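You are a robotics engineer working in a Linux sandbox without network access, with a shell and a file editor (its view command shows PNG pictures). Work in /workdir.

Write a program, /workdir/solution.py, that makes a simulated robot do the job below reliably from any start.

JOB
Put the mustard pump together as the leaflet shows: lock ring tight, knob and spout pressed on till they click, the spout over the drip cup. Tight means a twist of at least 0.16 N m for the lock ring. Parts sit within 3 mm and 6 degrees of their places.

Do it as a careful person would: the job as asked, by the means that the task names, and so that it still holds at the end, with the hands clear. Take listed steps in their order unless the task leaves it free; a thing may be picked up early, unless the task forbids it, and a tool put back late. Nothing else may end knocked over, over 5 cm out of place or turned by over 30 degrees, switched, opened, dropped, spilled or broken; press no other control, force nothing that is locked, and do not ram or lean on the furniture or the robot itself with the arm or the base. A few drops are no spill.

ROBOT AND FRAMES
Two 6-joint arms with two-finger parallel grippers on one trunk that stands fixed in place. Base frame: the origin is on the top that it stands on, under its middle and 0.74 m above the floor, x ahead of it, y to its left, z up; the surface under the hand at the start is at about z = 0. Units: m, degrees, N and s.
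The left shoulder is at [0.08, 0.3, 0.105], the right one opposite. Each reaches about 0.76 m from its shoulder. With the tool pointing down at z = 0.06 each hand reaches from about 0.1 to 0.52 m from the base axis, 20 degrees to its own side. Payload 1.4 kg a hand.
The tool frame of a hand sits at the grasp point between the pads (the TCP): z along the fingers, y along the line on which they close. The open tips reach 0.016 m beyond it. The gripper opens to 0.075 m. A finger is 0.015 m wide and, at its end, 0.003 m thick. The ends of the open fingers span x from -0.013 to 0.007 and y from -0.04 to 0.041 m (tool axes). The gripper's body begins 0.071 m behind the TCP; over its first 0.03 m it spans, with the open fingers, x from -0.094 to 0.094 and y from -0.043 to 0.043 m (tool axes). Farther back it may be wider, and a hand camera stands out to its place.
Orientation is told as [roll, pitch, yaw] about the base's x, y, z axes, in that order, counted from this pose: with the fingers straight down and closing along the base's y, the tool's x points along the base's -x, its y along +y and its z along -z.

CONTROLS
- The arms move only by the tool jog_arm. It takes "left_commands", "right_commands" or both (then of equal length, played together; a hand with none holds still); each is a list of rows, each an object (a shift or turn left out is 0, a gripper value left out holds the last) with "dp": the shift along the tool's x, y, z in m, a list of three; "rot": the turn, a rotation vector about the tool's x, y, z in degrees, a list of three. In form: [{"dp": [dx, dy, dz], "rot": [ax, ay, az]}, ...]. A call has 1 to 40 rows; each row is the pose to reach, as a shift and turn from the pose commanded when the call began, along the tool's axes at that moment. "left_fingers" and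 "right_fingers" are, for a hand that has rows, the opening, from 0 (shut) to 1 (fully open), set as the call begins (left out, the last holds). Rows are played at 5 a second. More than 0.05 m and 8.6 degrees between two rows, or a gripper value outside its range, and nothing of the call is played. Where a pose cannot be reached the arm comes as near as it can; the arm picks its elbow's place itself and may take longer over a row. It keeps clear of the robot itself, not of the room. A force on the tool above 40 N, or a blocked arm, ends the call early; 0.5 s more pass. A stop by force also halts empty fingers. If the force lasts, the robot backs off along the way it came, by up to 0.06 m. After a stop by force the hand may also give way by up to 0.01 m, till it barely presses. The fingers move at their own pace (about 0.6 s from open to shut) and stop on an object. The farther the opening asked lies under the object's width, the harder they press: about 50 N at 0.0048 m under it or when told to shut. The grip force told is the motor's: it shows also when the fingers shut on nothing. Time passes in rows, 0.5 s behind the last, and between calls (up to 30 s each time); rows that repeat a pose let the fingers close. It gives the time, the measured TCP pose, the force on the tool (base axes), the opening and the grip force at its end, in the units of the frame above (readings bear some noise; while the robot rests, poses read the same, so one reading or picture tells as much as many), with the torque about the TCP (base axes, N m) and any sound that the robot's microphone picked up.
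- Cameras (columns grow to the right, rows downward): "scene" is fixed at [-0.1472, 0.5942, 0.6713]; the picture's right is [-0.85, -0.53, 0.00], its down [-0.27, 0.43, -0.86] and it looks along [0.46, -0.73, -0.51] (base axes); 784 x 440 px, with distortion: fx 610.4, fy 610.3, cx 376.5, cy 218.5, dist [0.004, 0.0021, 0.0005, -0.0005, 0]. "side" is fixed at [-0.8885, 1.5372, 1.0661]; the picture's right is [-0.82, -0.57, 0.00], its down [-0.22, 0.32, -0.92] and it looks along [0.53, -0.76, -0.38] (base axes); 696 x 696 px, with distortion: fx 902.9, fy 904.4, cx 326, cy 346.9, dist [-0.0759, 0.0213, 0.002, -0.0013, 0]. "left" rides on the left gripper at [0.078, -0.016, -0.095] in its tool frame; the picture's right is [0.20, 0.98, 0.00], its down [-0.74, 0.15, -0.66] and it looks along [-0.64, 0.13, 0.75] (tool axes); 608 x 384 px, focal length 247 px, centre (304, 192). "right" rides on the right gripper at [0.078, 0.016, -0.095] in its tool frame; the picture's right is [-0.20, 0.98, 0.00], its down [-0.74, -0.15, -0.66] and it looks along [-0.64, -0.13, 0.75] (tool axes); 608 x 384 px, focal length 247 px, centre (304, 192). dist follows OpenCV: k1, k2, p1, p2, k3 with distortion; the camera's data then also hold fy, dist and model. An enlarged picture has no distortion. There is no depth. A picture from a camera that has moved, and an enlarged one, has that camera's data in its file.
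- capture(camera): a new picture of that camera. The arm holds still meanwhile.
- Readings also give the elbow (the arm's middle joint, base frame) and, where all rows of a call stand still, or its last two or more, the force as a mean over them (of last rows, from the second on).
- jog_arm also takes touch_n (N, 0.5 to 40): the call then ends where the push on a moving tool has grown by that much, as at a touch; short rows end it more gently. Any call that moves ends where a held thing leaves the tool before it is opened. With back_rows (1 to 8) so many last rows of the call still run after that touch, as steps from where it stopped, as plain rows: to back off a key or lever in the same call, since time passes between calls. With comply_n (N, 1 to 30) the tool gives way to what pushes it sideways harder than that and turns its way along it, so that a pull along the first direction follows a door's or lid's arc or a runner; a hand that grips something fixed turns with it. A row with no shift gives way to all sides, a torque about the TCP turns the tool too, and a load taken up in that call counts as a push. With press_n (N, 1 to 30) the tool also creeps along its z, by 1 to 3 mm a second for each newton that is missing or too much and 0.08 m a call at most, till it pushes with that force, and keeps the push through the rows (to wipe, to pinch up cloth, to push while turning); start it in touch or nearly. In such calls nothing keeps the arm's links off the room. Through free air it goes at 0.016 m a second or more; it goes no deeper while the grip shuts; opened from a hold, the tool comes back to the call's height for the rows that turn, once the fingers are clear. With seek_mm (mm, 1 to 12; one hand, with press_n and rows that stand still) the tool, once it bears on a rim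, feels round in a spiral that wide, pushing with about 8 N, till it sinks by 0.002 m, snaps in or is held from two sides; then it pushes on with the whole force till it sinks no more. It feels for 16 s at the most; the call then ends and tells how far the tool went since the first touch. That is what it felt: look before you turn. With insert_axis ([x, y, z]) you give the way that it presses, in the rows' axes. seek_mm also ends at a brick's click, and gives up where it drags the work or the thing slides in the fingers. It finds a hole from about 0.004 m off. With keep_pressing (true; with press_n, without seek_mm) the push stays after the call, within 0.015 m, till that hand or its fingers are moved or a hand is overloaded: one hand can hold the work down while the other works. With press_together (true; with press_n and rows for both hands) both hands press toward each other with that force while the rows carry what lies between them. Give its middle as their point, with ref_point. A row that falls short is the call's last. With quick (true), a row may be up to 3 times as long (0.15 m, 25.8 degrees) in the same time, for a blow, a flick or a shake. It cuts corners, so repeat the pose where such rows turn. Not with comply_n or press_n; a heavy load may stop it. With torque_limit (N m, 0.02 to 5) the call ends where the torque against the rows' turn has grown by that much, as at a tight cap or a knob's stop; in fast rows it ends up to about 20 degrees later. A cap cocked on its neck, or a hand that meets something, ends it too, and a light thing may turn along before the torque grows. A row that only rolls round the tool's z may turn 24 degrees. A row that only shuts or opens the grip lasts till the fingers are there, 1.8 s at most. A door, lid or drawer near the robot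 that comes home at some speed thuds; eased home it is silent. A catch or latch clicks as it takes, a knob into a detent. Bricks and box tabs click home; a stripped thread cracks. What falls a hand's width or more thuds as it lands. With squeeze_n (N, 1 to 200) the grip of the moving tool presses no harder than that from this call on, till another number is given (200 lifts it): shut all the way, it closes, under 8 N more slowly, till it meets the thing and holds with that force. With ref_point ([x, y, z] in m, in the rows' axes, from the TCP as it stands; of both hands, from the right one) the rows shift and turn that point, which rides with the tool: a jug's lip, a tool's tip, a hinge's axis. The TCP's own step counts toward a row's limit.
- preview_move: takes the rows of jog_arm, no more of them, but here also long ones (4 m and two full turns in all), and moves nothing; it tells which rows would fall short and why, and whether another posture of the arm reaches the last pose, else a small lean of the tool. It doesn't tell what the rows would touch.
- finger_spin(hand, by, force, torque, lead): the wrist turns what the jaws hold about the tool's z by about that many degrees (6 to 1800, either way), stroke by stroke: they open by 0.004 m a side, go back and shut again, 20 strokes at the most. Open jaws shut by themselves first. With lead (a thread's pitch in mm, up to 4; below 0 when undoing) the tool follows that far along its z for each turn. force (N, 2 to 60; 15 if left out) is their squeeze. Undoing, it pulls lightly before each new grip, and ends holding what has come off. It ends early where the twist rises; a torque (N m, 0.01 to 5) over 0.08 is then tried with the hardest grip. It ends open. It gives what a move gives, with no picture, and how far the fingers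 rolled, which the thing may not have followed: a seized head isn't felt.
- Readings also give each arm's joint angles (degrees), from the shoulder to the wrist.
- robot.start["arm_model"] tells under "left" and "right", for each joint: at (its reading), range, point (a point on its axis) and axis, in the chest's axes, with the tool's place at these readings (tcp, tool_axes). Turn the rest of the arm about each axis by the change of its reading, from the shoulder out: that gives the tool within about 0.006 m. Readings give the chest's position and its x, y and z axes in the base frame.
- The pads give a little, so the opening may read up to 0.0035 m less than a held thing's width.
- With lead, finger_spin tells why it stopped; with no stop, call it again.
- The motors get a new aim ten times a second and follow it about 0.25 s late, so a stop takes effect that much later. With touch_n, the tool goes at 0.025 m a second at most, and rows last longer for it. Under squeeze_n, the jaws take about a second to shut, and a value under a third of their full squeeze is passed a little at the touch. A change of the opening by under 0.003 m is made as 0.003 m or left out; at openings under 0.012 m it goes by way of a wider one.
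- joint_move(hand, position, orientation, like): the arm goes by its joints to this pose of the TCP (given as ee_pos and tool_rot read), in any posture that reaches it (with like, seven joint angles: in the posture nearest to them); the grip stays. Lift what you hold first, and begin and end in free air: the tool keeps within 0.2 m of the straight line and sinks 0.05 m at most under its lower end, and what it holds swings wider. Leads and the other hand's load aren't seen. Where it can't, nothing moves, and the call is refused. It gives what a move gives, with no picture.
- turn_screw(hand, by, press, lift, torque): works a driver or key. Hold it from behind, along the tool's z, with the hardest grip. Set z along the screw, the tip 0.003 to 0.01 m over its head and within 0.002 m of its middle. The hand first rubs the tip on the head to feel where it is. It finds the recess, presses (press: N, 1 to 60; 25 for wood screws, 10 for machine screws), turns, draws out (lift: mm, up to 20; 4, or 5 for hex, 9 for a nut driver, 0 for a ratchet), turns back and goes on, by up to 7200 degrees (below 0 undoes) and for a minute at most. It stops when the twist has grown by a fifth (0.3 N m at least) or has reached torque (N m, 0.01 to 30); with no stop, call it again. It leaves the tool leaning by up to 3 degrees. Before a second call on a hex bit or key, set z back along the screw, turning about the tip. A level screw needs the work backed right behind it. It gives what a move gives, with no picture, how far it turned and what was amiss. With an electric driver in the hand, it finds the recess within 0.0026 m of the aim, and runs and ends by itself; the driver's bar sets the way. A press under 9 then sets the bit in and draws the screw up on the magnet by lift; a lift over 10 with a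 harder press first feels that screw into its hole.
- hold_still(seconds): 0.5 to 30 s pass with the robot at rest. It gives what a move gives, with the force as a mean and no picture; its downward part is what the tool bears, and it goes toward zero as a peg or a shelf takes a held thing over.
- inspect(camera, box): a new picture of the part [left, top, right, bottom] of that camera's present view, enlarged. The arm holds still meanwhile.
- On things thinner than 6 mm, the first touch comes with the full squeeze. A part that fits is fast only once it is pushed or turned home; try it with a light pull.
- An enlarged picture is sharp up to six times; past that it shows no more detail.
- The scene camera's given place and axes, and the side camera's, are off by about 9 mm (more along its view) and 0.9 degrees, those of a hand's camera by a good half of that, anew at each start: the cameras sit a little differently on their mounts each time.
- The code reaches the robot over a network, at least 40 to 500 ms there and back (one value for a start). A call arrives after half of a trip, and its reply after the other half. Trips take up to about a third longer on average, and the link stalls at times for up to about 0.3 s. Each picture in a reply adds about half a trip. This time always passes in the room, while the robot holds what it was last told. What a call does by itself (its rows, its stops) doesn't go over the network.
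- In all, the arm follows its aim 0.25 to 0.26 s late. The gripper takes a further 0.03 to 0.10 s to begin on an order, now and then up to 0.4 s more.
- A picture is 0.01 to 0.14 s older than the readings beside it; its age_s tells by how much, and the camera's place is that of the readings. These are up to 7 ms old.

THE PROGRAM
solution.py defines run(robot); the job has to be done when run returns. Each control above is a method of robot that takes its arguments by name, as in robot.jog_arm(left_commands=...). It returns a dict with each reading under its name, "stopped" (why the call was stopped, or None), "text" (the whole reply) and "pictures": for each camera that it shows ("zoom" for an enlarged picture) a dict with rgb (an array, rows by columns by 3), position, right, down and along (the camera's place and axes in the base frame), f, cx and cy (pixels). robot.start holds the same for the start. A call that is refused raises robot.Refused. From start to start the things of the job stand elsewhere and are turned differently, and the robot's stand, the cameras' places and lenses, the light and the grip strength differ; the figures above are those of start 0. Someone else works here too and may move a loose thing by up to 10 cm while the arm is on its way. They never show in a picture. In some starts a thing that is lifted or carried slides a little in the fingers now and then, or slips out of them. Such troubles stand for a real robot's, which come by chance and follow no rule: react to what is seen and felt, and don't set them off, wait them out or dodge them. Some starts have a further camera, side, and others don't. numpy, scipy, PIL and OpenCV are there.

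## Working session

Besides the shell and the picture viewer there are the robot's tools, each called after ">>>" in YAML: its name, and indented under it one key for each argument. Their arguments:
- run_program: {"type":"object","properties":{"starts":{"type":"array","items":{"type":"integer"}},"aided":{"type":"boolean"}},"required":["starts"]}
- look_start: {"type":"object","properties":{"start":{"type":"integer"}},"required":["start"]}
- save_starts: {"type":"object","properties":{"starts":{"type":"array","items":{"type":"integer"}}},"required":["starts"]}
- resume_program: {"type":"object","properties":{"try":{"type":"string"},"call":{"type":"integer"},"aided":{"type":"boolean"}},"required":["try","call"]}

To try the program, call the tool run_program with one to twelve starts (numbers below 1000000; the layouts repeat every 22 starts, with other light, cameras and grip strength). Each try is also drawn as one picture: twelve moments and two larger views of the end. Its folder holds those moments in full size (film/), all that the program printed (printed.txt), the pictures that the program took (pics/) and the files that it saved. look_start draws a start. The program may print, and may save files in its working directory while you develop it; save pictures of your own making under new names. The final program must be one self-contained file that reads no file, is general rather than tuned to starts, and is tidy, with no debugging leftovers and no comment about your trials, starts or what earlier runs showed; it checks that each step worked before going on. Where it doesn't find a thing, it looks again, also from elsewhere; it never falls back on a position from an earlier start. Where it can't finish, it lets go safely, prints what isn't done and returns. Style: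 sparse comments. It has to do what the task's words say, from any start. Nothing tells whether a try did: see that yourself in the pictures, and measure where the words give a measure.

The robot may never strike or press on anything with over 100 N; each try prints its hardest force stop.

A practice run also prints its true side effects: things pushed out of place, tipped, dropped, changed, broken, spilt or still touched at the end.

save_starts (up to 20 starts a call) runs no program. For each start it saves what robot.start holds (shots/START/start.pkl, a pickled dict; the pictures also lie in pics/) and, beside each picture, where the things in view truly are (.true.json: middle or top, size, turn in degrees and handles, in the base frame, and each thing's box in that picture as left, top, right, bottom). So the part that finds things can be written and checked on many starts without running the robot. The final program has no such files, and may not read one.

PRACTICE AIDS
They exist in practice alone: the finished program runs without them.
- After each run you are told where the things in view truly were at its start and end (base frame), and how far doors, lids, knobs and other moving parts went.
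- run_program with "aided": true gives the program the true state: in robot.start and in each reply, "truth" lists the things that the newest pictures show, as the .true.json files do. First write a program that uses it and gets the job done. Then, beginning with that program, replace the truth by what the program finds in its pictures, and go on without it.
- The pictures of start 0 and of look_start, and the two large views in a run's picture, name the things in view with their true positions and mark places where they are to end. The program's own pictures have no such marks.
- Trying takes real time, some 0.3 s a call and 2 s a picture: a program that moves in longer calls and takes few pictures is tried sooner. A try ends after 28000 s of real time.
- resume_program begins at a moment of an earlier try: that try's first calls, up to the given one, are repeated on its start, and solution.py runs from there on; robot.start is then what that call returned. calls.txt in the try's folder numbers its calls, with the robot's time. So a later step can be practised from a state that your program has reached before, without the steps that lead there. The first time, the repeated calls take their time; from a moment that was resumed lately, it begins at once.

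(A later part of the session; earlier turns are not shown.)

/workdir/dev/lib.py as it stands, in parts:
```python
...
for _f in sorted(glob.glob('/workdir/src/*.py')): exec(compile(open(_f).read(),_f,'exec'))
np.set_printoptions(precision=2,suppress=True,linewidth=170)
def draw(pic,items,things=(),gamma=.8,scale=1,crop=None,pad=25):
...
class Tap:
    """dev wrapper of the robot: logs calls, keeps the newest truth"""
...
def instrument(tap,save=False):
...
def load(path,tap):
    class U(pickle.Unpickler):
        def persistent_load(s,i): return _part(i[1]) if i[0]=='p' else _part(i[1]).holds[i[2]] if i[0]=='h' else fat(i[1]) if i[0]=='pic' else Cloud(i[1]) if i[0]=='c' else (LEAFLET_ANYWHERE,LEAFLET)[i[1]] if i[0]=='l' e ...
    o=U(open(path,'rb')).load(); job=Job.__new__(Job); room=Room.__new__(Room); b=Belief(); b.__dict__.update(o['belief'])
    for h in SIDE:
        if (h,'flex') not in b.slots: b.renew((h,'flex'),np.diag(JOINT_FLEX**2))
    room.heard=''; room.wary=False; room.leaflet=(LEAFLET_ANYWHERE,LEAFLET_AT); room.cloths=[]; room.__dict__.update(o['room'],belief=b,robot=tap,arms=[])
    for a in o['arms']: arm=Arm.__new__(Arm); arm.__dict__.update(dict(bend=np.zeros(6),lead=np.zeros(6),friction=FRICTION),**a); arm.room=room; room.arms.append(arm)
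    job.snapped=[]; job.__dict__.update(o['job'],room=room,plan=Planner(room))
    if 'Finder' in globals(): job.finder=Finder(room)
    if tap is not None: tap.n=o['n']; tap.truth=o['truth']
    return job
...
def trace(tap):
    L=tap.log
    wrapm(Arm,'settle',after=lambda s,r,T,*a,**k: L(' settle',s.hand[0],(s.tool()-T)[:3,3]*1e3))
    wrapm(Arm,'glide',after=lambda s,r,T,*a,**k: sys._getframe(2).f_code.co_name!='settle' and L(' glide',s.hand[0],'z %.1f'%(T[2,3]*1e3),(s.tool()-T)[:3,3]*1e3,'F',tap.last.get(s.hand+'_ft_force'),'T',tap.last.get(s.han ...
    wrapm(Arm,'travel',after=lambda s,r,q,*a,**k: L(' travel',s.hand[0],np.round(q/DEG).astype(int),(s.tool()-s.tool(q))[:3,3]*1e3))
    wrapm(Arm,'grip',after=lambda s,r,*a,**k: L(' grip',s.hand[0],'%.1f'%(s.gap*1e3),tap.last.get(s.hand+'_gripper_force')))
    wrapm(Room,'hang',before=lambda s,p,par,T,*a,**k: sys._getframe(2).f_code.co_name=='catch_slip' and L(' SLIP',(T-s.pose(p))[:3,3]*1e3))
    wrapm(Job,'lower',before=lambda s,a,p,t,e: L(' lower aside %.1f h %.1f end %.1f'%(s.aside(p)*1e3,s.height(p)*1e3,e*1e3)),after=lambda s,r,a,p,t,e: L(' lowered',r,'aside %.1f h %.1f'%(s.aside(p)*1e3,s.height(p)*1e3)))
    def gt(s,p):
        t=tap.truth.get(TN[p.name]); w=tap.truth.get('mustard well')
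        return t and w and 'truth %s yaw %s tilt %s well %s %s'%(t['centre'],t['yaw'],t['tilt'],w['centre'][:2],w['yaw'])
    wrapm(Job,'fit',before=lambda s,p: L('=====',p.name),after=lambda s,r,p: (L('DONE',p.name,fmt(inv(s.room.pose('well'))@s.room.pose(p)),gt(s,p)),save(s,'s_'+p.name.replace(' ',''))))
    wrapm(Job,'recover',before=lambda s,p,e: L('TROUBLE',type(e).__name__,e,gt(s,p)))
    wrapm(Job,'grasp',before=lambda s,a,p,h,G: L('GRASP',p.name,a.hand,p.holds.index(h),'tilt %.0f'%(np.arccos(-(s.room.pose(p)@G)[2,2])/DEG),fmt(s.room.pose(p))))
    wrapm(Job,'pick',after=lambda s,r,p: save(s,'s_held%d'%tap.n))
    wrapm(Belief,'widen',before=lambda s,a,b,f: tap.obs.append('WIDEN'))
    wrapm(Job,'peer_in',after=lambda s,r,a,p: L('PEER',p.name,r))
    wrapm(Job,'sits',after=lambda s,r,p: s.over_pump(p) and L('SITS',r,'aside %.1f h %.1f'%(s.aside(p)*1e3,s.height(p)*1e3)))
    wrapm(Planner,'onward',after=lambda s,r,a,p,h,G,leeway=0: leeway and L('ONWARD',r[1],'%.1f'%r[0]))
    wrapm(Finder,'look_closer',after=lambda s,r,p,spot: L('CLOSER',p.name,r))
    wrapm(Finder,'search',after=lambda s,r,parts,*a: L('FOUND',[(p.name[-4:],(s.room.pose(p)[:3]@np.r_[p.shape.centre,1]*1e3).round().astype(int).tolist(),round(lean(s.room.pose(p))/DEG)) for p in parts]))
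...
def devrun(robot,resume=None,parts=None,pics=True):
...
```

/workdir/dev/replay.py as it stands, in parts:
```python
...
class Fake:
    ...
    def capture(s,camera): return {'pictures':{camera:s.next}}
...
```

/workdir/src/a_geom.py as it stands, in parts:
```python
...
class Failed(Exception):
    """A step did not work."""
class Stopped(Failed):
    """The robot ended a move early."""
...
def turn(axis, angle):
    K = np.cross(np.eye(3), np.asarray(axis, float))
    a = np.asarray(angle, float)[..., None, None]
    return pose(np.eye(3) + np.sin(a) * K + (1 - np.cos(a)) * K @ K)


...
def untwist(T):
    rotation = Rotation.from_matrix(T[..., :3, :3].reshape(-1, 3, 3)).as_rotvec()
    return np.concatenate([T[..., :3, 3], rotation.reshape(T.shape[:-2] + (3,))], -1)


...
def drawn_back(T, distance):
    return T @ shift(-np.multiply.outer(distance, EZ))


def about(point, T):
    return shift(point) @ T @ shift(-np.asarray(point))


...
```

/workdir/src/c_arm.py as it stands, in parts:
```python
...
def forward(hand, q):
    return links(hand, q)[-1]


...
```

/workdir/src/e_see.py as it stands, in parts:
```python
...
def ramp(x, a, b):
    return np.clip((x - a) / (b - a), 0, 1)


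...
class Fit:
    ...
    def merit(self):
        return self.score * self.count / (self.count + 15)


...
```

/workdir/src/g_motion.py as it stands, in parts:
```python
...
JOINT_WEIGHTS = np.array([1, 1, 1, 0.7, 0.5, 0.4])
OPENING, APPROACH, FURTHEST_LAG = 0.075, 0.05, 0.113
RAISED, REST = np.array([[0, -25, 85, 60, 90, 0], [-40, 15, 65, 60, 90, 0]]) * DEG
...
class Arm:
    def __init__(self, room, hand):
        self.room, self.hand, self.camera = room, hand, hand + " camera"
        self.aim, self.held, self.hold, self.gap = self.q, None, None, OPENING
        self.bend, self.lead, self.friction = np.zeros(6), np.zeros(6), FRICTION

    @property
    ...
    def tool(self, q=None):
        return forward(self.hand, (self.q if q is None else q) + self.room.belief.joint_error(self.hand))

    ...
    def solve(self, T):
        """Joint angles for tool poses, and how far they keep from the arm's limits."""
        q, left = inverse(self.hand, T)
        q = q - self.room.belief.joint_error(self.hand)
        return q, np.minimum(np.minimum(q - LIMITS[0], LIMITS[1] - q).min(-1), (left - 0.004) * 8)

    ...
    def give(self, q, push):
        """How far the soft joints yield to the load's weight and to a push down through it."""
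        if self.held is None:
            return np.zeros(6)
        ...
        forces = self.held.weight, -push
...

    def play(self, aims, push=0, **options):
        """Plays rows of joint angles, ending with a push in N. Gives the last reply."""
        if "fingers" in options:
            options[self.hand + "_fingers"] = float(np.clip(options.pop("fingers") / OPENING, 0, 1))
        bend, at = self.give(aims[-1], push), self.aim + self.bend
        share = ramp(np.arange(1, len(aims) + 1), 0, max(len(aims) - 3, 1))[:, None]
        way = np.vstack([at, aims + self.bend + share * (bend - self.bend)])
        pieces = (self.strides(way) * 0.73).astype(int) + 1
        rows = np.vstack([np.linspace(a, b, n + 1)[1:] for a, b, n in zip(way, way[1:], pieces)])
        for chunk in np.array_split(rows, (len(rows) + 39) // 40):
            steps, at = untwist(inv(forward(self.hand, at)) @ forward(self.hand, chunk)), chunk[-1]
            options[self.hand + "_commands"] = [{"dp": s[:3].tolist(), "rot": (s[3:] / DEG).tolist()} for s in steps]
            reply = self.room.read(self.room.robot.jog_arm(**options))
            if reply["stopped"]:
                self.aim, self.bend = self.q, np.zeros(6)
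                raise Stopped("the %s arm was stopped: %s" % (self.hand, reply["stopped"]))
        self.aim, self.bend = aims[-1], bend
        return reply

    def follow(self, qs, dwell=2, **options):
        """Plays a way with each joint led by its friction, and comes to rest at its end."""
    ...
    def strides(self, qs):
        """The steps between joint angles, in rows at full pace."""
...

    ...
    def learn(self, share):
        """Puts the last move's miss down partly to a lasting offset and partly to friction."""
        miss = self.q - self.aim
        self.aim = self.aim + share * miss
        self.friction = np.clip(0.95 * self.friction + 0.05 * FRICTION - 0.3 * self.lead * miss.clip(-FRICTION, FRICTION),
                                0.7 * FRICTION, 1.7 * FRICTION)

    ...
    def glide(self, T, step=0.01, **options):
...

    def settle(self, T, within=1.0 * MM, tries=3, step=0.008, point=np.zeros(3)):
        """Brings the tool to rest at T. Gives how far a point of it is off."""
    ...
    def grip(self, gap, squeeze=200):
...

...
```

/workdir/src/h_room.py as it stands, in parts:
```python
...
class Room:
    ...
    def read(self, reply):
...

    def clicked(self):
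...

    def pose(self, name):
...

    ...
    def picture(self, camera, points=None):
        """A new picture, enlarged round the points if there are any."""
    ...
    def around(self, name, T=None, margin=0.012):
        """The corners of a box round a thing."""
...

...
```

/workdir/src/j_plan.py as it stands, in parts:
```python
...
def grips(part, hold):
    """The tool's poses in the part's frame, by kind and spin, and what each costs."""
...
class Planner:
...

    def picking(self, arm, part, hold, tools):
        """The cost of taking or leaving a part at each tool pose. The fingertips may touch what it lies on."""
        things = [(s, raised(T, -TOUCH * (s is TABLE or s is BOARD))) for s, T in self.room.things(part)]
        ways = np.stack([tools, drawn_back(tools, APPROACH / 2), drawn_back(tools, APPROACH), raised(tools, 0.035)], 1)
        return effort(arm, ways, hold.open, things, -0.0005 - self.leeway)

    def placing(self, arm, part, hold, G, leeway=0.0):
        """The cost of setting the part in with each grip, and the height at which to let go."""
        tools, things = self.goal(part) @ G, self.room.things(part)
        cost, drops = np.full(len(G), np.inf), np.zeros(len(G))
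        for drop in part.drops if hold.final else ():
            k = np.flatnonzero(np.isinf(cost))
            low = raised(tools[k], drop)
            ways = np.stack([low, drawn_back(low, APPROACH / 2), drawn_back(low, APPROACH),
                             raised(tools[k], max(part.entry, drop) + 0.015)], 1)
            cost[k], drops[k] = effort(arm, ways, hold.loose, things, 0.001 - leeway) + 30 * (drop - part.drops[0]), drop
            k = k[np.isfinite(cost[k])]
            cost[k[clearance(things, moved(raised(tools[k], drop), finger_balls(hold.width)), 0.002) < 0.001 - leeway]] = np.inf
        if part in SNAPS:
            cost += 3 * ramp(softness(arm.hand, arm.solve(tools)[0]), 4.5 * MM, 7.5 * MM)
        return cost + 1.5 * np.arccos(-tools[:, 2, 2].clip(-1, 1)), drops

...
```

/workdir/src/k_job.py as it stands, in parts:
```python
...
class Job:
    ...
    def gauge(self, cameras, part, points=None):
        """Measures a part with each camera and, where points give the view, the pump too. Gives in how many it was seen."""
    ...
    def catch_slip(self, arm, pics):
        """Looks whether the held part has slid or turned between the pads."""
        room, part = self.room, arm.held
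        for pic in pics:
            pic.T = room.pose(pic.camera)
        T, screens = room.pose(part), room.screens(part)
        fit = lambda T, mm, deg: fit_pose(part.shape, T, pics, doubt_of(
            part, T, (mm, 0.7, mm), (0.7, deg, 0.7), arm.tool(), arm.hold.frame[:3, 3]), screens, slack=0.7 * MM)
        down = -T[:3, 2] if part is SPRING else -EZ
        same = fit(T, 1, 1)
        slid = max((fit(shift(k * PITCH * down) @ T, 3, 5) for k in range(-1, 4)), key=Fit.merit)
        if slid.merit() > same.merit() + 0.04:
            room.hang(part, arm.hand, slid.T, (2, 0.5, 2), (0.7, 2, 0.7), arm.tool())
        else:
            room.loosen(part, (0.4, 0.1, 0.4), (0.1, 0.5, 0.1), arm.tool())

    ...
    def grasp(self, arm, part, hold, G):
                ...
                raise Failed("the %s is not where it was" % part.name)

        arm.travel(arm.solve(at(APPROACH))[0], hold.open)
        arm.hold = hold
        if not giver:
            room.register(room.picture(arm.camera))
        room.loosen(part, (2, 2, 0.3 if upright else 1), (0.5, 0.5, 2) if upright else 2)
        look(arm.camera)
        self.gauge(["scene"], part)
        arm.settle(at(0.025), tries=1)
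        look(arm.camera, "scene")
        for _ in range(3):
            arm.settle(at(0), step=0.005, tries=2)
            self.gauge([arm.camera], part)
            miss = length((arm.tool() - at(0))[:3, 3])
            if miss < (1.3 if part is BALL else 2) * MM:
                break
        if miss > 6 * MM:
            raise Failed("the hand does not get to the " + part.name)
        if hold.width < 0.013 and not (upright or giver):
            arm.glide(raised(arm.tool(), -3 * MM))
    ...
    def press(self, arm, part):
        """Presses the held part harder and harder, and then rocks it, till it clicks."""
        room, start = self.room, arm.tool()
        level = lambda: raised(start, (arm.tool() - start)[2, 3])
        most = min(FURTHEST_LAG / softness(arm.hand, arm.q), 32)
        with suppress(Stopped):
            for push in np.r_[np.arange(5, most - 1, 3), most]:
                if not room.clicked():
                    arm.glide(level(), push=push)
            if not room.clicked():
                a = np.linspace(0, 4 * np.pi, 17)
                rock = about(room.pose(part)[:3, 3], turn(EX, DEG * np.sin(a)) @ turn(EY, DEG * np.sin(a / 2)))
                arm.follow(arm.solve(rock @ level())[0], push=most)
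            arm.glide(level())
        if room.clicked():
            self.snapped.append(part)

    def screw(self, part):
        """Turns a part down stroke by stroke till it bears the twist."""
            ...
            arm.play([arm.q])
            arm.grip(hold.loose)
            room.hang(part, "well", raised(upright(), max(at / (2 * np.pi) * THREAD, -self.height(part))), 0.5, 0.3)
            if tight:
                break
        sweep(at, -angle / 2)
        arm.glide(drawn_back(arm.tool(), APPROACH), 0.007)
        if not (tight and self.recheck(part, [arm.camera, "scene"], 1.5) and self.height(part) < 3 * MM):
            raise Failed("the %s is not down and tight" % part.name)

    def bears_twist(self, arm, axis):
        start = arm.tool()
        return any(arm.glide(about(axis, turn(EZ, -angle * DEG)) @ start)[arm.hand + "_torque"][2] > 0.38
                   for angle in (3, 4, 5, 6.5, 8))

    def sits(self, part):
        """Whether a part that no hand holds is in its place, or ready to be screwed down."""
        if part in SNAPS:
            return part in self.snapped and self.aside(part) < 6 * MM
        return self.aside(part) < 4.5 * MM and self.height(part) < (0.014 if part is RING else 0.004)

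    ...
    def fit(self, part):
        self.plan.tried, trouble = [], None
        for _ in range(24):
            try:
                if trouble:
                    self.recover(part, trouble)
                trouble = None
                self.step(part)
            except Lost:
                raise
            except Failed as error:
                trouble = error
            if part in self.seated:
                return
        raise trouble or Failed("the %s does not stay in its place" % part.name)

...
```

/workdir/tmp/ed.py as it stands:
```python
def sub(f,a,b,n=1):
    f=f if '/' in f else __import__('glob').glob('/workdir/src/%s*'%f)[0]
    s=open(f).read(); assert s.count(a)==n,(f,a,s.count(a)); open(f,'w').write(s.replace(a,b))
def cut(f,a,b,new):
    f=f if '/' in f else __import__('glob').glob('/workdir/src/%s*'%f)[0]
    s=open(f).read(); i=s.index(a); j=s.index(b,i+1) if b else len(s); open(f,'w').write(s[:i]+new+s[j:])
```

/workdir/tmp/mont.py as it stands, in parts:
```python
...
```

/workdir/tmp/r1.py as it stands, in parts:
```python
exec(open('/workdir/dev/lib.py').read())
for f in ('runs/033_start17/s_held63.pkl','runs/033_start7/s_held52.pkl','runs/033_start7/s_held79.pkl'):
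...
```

>>> resume_program:
  try: "035_start11"
  call: 290
  aided: true

```text
start 11: the program ran to its end; ended at 635 s after 3 calls; force stops 0; side effects: none; picture: runs/036_start11/film.png
truly, at the start (base frame, m): drip cup middle [0.369, -0.346, 0.028], turned -22.0 degrees; pump lid middle [0.458, 0.055, 0.029], turned -99.0 degrees; pump barrel middle [0.297, -0.036, 0.076], turned -107.0 degrees; valve ball middle [0.29, -0.32, 0.03], turned 90.0 degrees; pump spring middle [0.39, -0.08, 0.057], turned -90.0 degrees; pump plunger middle [0.503, -0.055, 0.052], turned -145.0 degrees; lock ring middle [0.217, -0.352, 0.021], turned -81.0 degrees; pump knob middle [0.503, -0.364, 0.028], turned -71.0 degrees; pump spout middle [0.528, -0.179, 0.016], turned 11.0 degrees; red napkin middle [0.481, 0.276, 0.018], its own corners [[0.499, 0.269, 0.008], [0.533, 0.195, 0.01], [0.459, 0.161, 0.001], [0.379, 0.378, 0.001]], 33% lying open; blue peg tin middle [0.27, 0.34, 0.015], turned -90.0 degrees; clothes peg middle [0.26, 0.245, 0.006], turned -90.0 degrees; mustard well middle [0.34, -0.206, 0.077], turned -90.0 degrees; blue drying board middle [0.375, -0.205, 0.019], turned -90.0 degrees; green fry carton middle [0.37, 0.54, 0.012], turned -90.0 degrees; yellow t-shirt middle [0.341, -0.682, 0.032], its own corners (two of the hem, then the upper outer ends) [[0.345, -0.761, 0.001], [0.337, -0.689, 0.001], [0.439, -0.633, 0.001], [0.264, -0.737, 0.001]], the middle of its top edge [0.363, -0.598, 0.005], 21% lying open
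truly, at the end (base frame, m): drip cup middle [0.271, -0.206, 0.04], turned -3.0 degrees; pump lid middle [0.375, -0.205, 0.151], turned -89.0 degrees; pump barrel middle [0.393, -0.204, 0.112], turned -147.0 degrees; valve ball middle [0.393, -0.204, 0.061], turned -152.0 degrees; pump spring middle [0.392, -0.204, 0.104], turned -100.0 degrees; pump plunger middle [0.393, -0.205, 0.189], turned -156.0 degrees; lock ring middle [0.217, -0.352, 0.021], turned -81.0 degrees; pump knob middle [0.503, -0.364, 0.028], turned -71.0 degrees; pump spout middle [0.528, -0.179, 0.016], turned 11.0 degrees; mustard well middle [0.34, -0.206, 0.077], turned -90.0 degrees; blue drying board middle [0.375, -0.205, 0.019], turned -90.0 degrees; pump leaflet middle [0.66, -0.205, 0.133], turned -90.0 degrees; clothes peg middle [0.26, 0.245, 0.006], turned -90.0 degrees; red napkin middle [0.481, 0.276, 0.018], its own corners [[0.499, 0.269, 0.008], [0.533, 0.195, 0.01], [0.459, 0.161, 0.001], [0.379, 0.378, 0.001]], 33% lying open
truly, parts that move: pizza box lid flap turns from 90 (shut) to 0 (open) degrees: 0 at the start, 0 to 0 on the way, 0 at the end
2.2706948317780693 right [-17.23 -22.59 142.62  51.08  81.59 -42.04]
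{'stopped': None, 'text': 'every row is in reach', 'every row is in reach': ''}
{'stopped': None, 'text': 'every row is in reach', 'every row is in reach': ''}
{'stopped': None, 'text': 'every row is in reach', 'every row is in reach': ''}
```

```bash
cd /workdir; sed -n 289,312p runs/035_start11/calls.txt | cut -c1-260; ls runs/035_start11/ | grep -E '^o(29|30)'
```

```text
289 633.6 s inspect
290 633.9 s inspect
291 639.2 s jog_arm
292 639.4 s capture
293 639.7 s inspect
294 640.0 s inspect
295 643.0 s jog_arm
296 643.2 s inspect
297 644.2 s jog_arm
298 645.1 s jog_arm
299 645.3 s inspect
300 646.3 s jog_arm
301 647.1 s jog_arm
302 647.3 s inspect
303 648.3 s jog_arm
304 649.2 s jog_arm
305 649.3 s inspect
306 650.5 s jog_arm
307 651.4 s jog_arm
308 652.3 s jog_arm
309 654.0 s jog_arm
310 654.9 s jog_arm
311 655.0 s inspect
312 663.1 s jog_arm
o290_l_barrel.jpg
o290_l_lid.jpg
o290_l_plunger.jpg
o290_r_barrel.jpg
o290_r_lid.jpg
o290_r_plunger.jpg
o290_s_barrel.jpg
o290_s_lid.jpg
o290_s_plunger.jpg
o293_r_lockring.jpg
o294_s_lockring.jpg
o296_r_lockring.jpg
o299_r_lockring.jpg
o302_r_lockring.jpg
o305_r_lockring.jpg
```

```bash
cd /workdir; cat > tmp/e1.py <<'E'
exec(open('/workdir/tmp/ed.py').read())
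sub('g_','''        self.bend, self.lead, self.friction = np.zeros(6), np.zeros(6), FRICTION
''','''        self.bend, self.offset, self.lead, self.friction = np.zeros(6), np.zeros(6), np.zeros(6), FRICTION
''')
cut('g_','        bend, at = self.give(aims[-1], push), self.aim + self.bend\n','        self.aim, self.bend = aims[-1], bend','''        bend, at = self.give(aims[-1], push), self.aim + self.offset + self.bend
        share = ramp(np.arange(1, len(aims) + 1), 0, max(len(aims) - 3, 1))[:, None]
        way = np.vstack([at, aims + self.offset + self.bend + share * (bend - self.bend)])
        pieces = (self.strides(way) * 0.8).astype(int) + 1
        rows = np.vstack([np.linspace(a, b, n + 1)[1:] for a, b, n in zip(way, way[1:], pieces)])
        for chunk in np.array_split(rows, (len(rows) + 39) // 40):
            steps, at = untwist(inv(forward(self.hand, at)) @ forward(self.hand, chunk)), chunk[-1]
            options[self.hand + "_commands"] = [{"dp": s[:3].tolist(), "rot": (s[3:] / DEG).tolist()} for s in steps]
            reply = self.room.read(self.room.robot.jog_arm(**options))
            if reply["stopped"]:
                self.aim, self.bend = self.q - self.offset, np.zeros(6)
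                raise Stopped("the %s arm was stopped: %s" % (self.hand, reply["stopped"]))
''')
sub('g_','''        self.aim = self.aim + share * miss
''','''        offset = np.clip(self.offset - share * miss, -2.5 * DEG, 2.5 * DEG)
        self.aim, self.offset = self.aim + self.offset - offset, offset
''')
sub('/workdir/dev/lib.py',"dict(bend=np.zeros(6),lead","dict(bend=np.zeros(6),offset=np.zeros(6),lead")
sub('/workdir/dev/lib.py',"L(' settle',s.hand[0],(s.tool()-T)[:3,3]*1e3)","L(' settle',s.hand[0],(s.tool()-T)[:3,3]*1e3,'off',(s.offset/DEG).round(1),*(('dq',((s.q-s.aim)/DEG).round(1),'q',(s.q/DEG).round(),tap.last.get(s.hand+'_ft_force')) if r>0.004 else ()))")
E
python3 tmp/e1.py
cat > solution.py <<'E'
exec(open('/workdir/dev/lib.py').read())
def run(robot):
    tap=Tap(robot); instrument(tap,True); trace(tap); job=load('/workdir/runs/035_start11/s_plunger.pkl',tap); room=job.room
    arm=room.arms[1]; hold=RING.holds[0]
    G,c=grips(RING,hold); q=arm.solve(drawn_back(room.pose(RING)@G,APPROACH))[0]
    k=np.abs(q-np.array([-20,-27,134,65,81,-45])*DEG).sum(1).argmin(); print(q[k]/DEG,arm.solve(room.pose(RING)@G[k])[0]/DEG)
    try: job.grasp(arm,RING,hold,G[k])
    except Failed as e: print(e)
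    print(tap.last['text'])
    room.picture('scene',room.around(RING,margin=0.2)); robot.capture(camera='side')
E
```

```text
(no output)
```

>>> resume_program:
  try: "035_start11"
  call: 290
  aided: true

```text
start 11: the program ran to its end; ended at 649 s after 17 calls; force stops 0; side effects: none; picture: runs/037_start11/film.png
truly, at the start (base frame, m): drip cup middle [0.369, -0.346, 0.028], turned -22.0 degrees; pump lid middle [0.458, 0.055, 0.029], turned -99.0 degrees; pump barrel middle [0.297, -0.036, 0.076], turned -107.0 degrees; valve ball middle [0.29, -0.32, 0.03], turned 90.0 degrees; pump spring middle [0.39, -0.08, 0.057], turned -90.0 degrees; pump plunger middle [0.503, -0.055, 0.052], turned -145.0 degrees; lock ring middle [0.217, -0.352, 0.021], turned -81.0 degrees; pump knob middle [0.503, -0.364, 0.028], turned -71.0 degrees; pump spout middle [0.528, -0.179, 0.016], turned 11.0 degrees; red napkin middle [0.481, 0.276, 0.018], its own corners [[0.499, 0.269, 0.008], [0.533, 0.195, 0.01], [0.459, 0.161, 0.001], [0.379, 0.378, 0.001]], 33% lying open; blue peg tin middle [0.27, 0.34, 0.015], turned -90.0 degrees; clothes peg middle [0.26, 0.245, 0.006], turned -90.0 degrees; mustard well middle [0.34, -0.206, 0.077], turned -90.0 degrees; blue drying board middle [0.375, -0.205, 0.019], turned -90.0 degrees; green fry carton middle [0.37, 0.54, 0.012], turned -90.0 degrees; yellow t-shirt middle [0.341, -0.682, 0.032], its own corners (two of the hem, then the upper outer ends) [[0.345, -0.761, 0.001], [0.337, -0.689, 0.001], [0.439, -0.633, 0.001], [0.264, -0.737, 0.001]], the middle of its top edge [0.363, -0.598, 0.005], 21% lying open
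truly, at the end (base frame, m): drip cup middle [0.271, -0.206, 0.04], turned -3.0 degrees; pump lid middle [0.375, -0.205, 0.151], turned -89.0 degrees; pump barrel middle [0.393, -0.204, 0.112], turned -147.0 degrees; pump plunger middle [0.393, -0.205, 0.189], turned -156.0 degrees; lock ring middle [0.217, -0.352, 0.021], turned -81.0 degrees; pump knob middle [0.503, -0.364, 0.028], turned -71.0 degrees; pump spout middle [0.528, -0.179, 0.016], turned 11.0 degrees; mustard well middle [0.34, -0.206, 0.077], turned -90.0 degrees; blue drying board middle [0.375, -0.205, 0.019], turned -90.0 degrees; pump leaflet middle [0.66, -0.205, 0.133], turned -90.0 degrees; yellow t-shirt middle [0.341, -0.682, 0.032], its own corners (two of the hem, then the upper outer ends) [[0.345, -0.761, 0.001], [0.337, -0.689, 0.001], [0.439, -0.633, 0.001], [0.264, -0.737, 0.001]], the middle of its top edge [0.363, -0.598, 0.005], 21% lying open; clothes peg middle [0.26, 0.245, 0.006], turned -90.0 degrees; red napkin middle [0.481, 0.276, 0.018], its own corners [[0.499, 0.269, 0.008], [0.533, 0.195, 0.01], [0.459, 0.161, 0.001], [0.379, 0.378, 0.001]], 33% lying open
[-19.84 -26.55 133.52  64.53  81.2  -44.66] [-17.23 -22.59 142.62  51.08  81.59 -42.04]
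the hand does not get to the lock ring
clock: 648.5
left_ee_pos: [0.4072, -0.1116, 0.2299]
left_tool_rot: [-70.6, 35.7, 2.5]
left_ft_force: [-1.1, -0.3, -0.1]
left_torque: [-0.04, -0.02, 0.03]
left_finger_gap: 0.0749
left_gripper_force: 0.0
left_joint angles: [31.7, 34.5, 0.0, 76.0, 15.6, 27.2, 94.4]
left_elbow: [0.204, 0.211, 0.322]
right_ee_pos: [0.196, -0.3609, 0.053]
right_tool_rot: [-10.8, -40.5, 32.4]
right_ft_force: [1.7, 0.5, 2.6]
right_torque: [-0.02, 0.07, -0.08]
right_finger_gap: 0.0716
right_gripper_force: 0.1
right_joint angles: [-51.7, -50.0, 0.0, 153.5, 57.9, 52.0, -73.7]
right_elbow: [-0.053, -0.1569, 0.275]
right hand out of reach, approached as far as the arm can: row 1 (row 1: the arm would meet the robot's body; short by 0.003 m and 2.0 degrees)
right joints allow a turn about the tool's z of: [10.0, -20.0]
chest position: [-0.0001, -0.0001, 0.105]
chest axes: [[1.0, 0.0, 0.0], [0.0, 1.0, 0.0], [0.0, 0.0, 1.0]]
```

```bash
cd /workdir; cut -c1-250 runs/037_start11/log.txt; ls runs/037_start11/pics | tail -3
```

```text
#290 t0 c0 GRASP lock ring right 0 tilt 12 [ 214.8 -354.5    8.4] yaw   73.9 lean 17.7
#291 t638 c0  travel r [-20 -27 134  65  81 -45] [-1.51  1.14 -1.47]
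#295 t642 c0  obs r:well 0.61/170 1.4 | r:board 0.76/275 0.4 | r:well 0.61/167 0.2 | WIDEN | r: ring 0.78/121 1.4 | s: ring 0.75/109 3.0
#295 t642 c0  settle r [ 4.79 -1.14  9.2 ] off [-2.5  0.8  1.5  2.1 -2.5 -2.5] dq [14.  -1.6 -2.4 -3.5  9.8 18.6] q [-52. -49. 153.  58.  52. -73.] [3.2, -1.2, 2.7]
#298 t644 c0  obs r: ring 0.70/137 2.0
#298 t644 c0  settle r [-12.03  -6.1   23.71] off [-2.5 -1.   2.5 -2.5 -2.5 -2.5] dq [ 4.6  1.4 -9.2  7.3  9.3  3.5] q [-52. -50. 153.  58.  52. -74.] [2.8, 0.0, 2.6]
#301 t646 c0  obs r: ring 0.73/137 0.6
#301 t646 c0  settle r [-12.01  -5.53  22.76] off [-2.5 -2.4  2.5 -2.5 -2.5 -2.5] dq [ 4.8  1.  -8.8  8.2  9.4  3.8] q [-52. -50. 153.  58.  52. -74.] [2.2, -0.6, 2.8]
#304 t648 c1  obs r: ring 0.79/136 0.6
#304 t648 c1  settle r [-11.64  -5.75  22.57] off [-2.5 -2.5  2.5 -2.5 -2.5 -2.5] dq [ 4.8  1.7 -8.7  8.   9.3  3.8] q [-52. -50. 154.  58.  52. -74.] [1.7, 0.5, 2.6]
347_zoom.png
348_side.json
348_side.png
```

```bash
cd /workdir; cat > tmp/e2.py <<'E'
exec(open('/workdir/tmp/ed.py').read())
sub('g_','''        miss = self.q - self.aim
        offset''','''        miss = self.q - self.aim
        if np.abs(miss).max() > 5 * DEG:
            return
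        offset''')
sub('g_','OPENING, APPROACH, FURTHEST_LAG = 0.075, 0.05, 0.113','OPENING, APPROACH = 0.075, 0.05')
sub('j_','cost += 3 * ramp(softness','cost += 1.5 * ramp(softness')
sub('j_','''    def picking(self, arm, part, hold, tools):''','''    def picking(self, arm, part, hold, tools, leeway=0.0):''')
sub('j_','-0.0005 - self.leeway)','-0.0005 - self.leeway - leeway)')
sub('k_','''        self.gauge(["scene"], part)
        arm.settle(at(0.025), tries=1)
''','''        self.gauge(["scene"], part)
        if not giver and np.isinf(self.plan.picking(arm, part, hold, at(0)[None], 2 * MM)[0]):
            raise Failed("the %s lies otherwise than it seemed" % part.name)
        arm.settle(at(0.025), tries=1)
''')
cut('k_','        most = min(FURTHEST_LAG','        if room.clicked():\n            self.snapped','''        a = np.linspace(0, 4 * np.pi, 17)
        rock = about(room.pose(part)[:3, 3], turn(EX, DEG * np.sin(a)) @ turn(EY, DEG * np.sin(a / 2)))
        for push, way in [(push, rock[:1]) for push in range(5, 27, 3)] + [(23, rock)]:
            if not room.clicked():
                with suppress(Stopped):
                    arm.follow(arm.solve(way @ level())[0], push=push)
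        arm.glide(level())
''')
cut('k_','    def bears_twist','    def sits','''    def bears_twist(self, arm, axis):
        """Whether the part stands the twist that is asked and, on top of it, the joints' friction."""
        arm.grip(0, 30 + 10 * self.plan.failures["screw"])
        start = arm.tool()
        return any(arm.glide(about(axis, turn(EZ, -angle * DEG)) @ start)[arm.hand + "_torque"][2] > 0.4
                   for angle in range(2, 13))

''')
sub('k_','''            raise Failed("the %s is not down and tight" % part.name)''','''            self.plan.failures["screw"] += 1
            raise Failed("the %s is not down and tight" % part.name)''')
sub('k_','if slid.merit() > same.merit() + 0.04:','if slid.merit() > max(same.merit() + 0.04, 0.55 * (part is BARREL)):')
sub('k_','''            except Failed as error:
                trouble = error''','''            except (Failed, self.room.robot.Refused) as error:
                trouble = error''')
E
python3 tmp/e2.py
cat > tmp/build.sh <<'E'
#!/bin/bash
# build.sh [dev] : the single file; with dev, logging is appended
cd /workdir
cat src/*.py > solution.py
if [ "$1" = dev ]; then
  python3 - >> solution.py <<'P'
s=open('/workdir/dev/lib.py').read()
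print('\n\nimport os,sys,pickle,json,time')
print(s[s.index('np.set_printoptions'):])
print('def run(robot): devrun(robot)')
P
fi
python3 -c "import ast;ast.parse(open('solution.py').read())"; wc solution.py
E
chmod +x tmp/build.sh; tmp/build.sh dev
```

```text
  2354  15117 123411 solution.py
```

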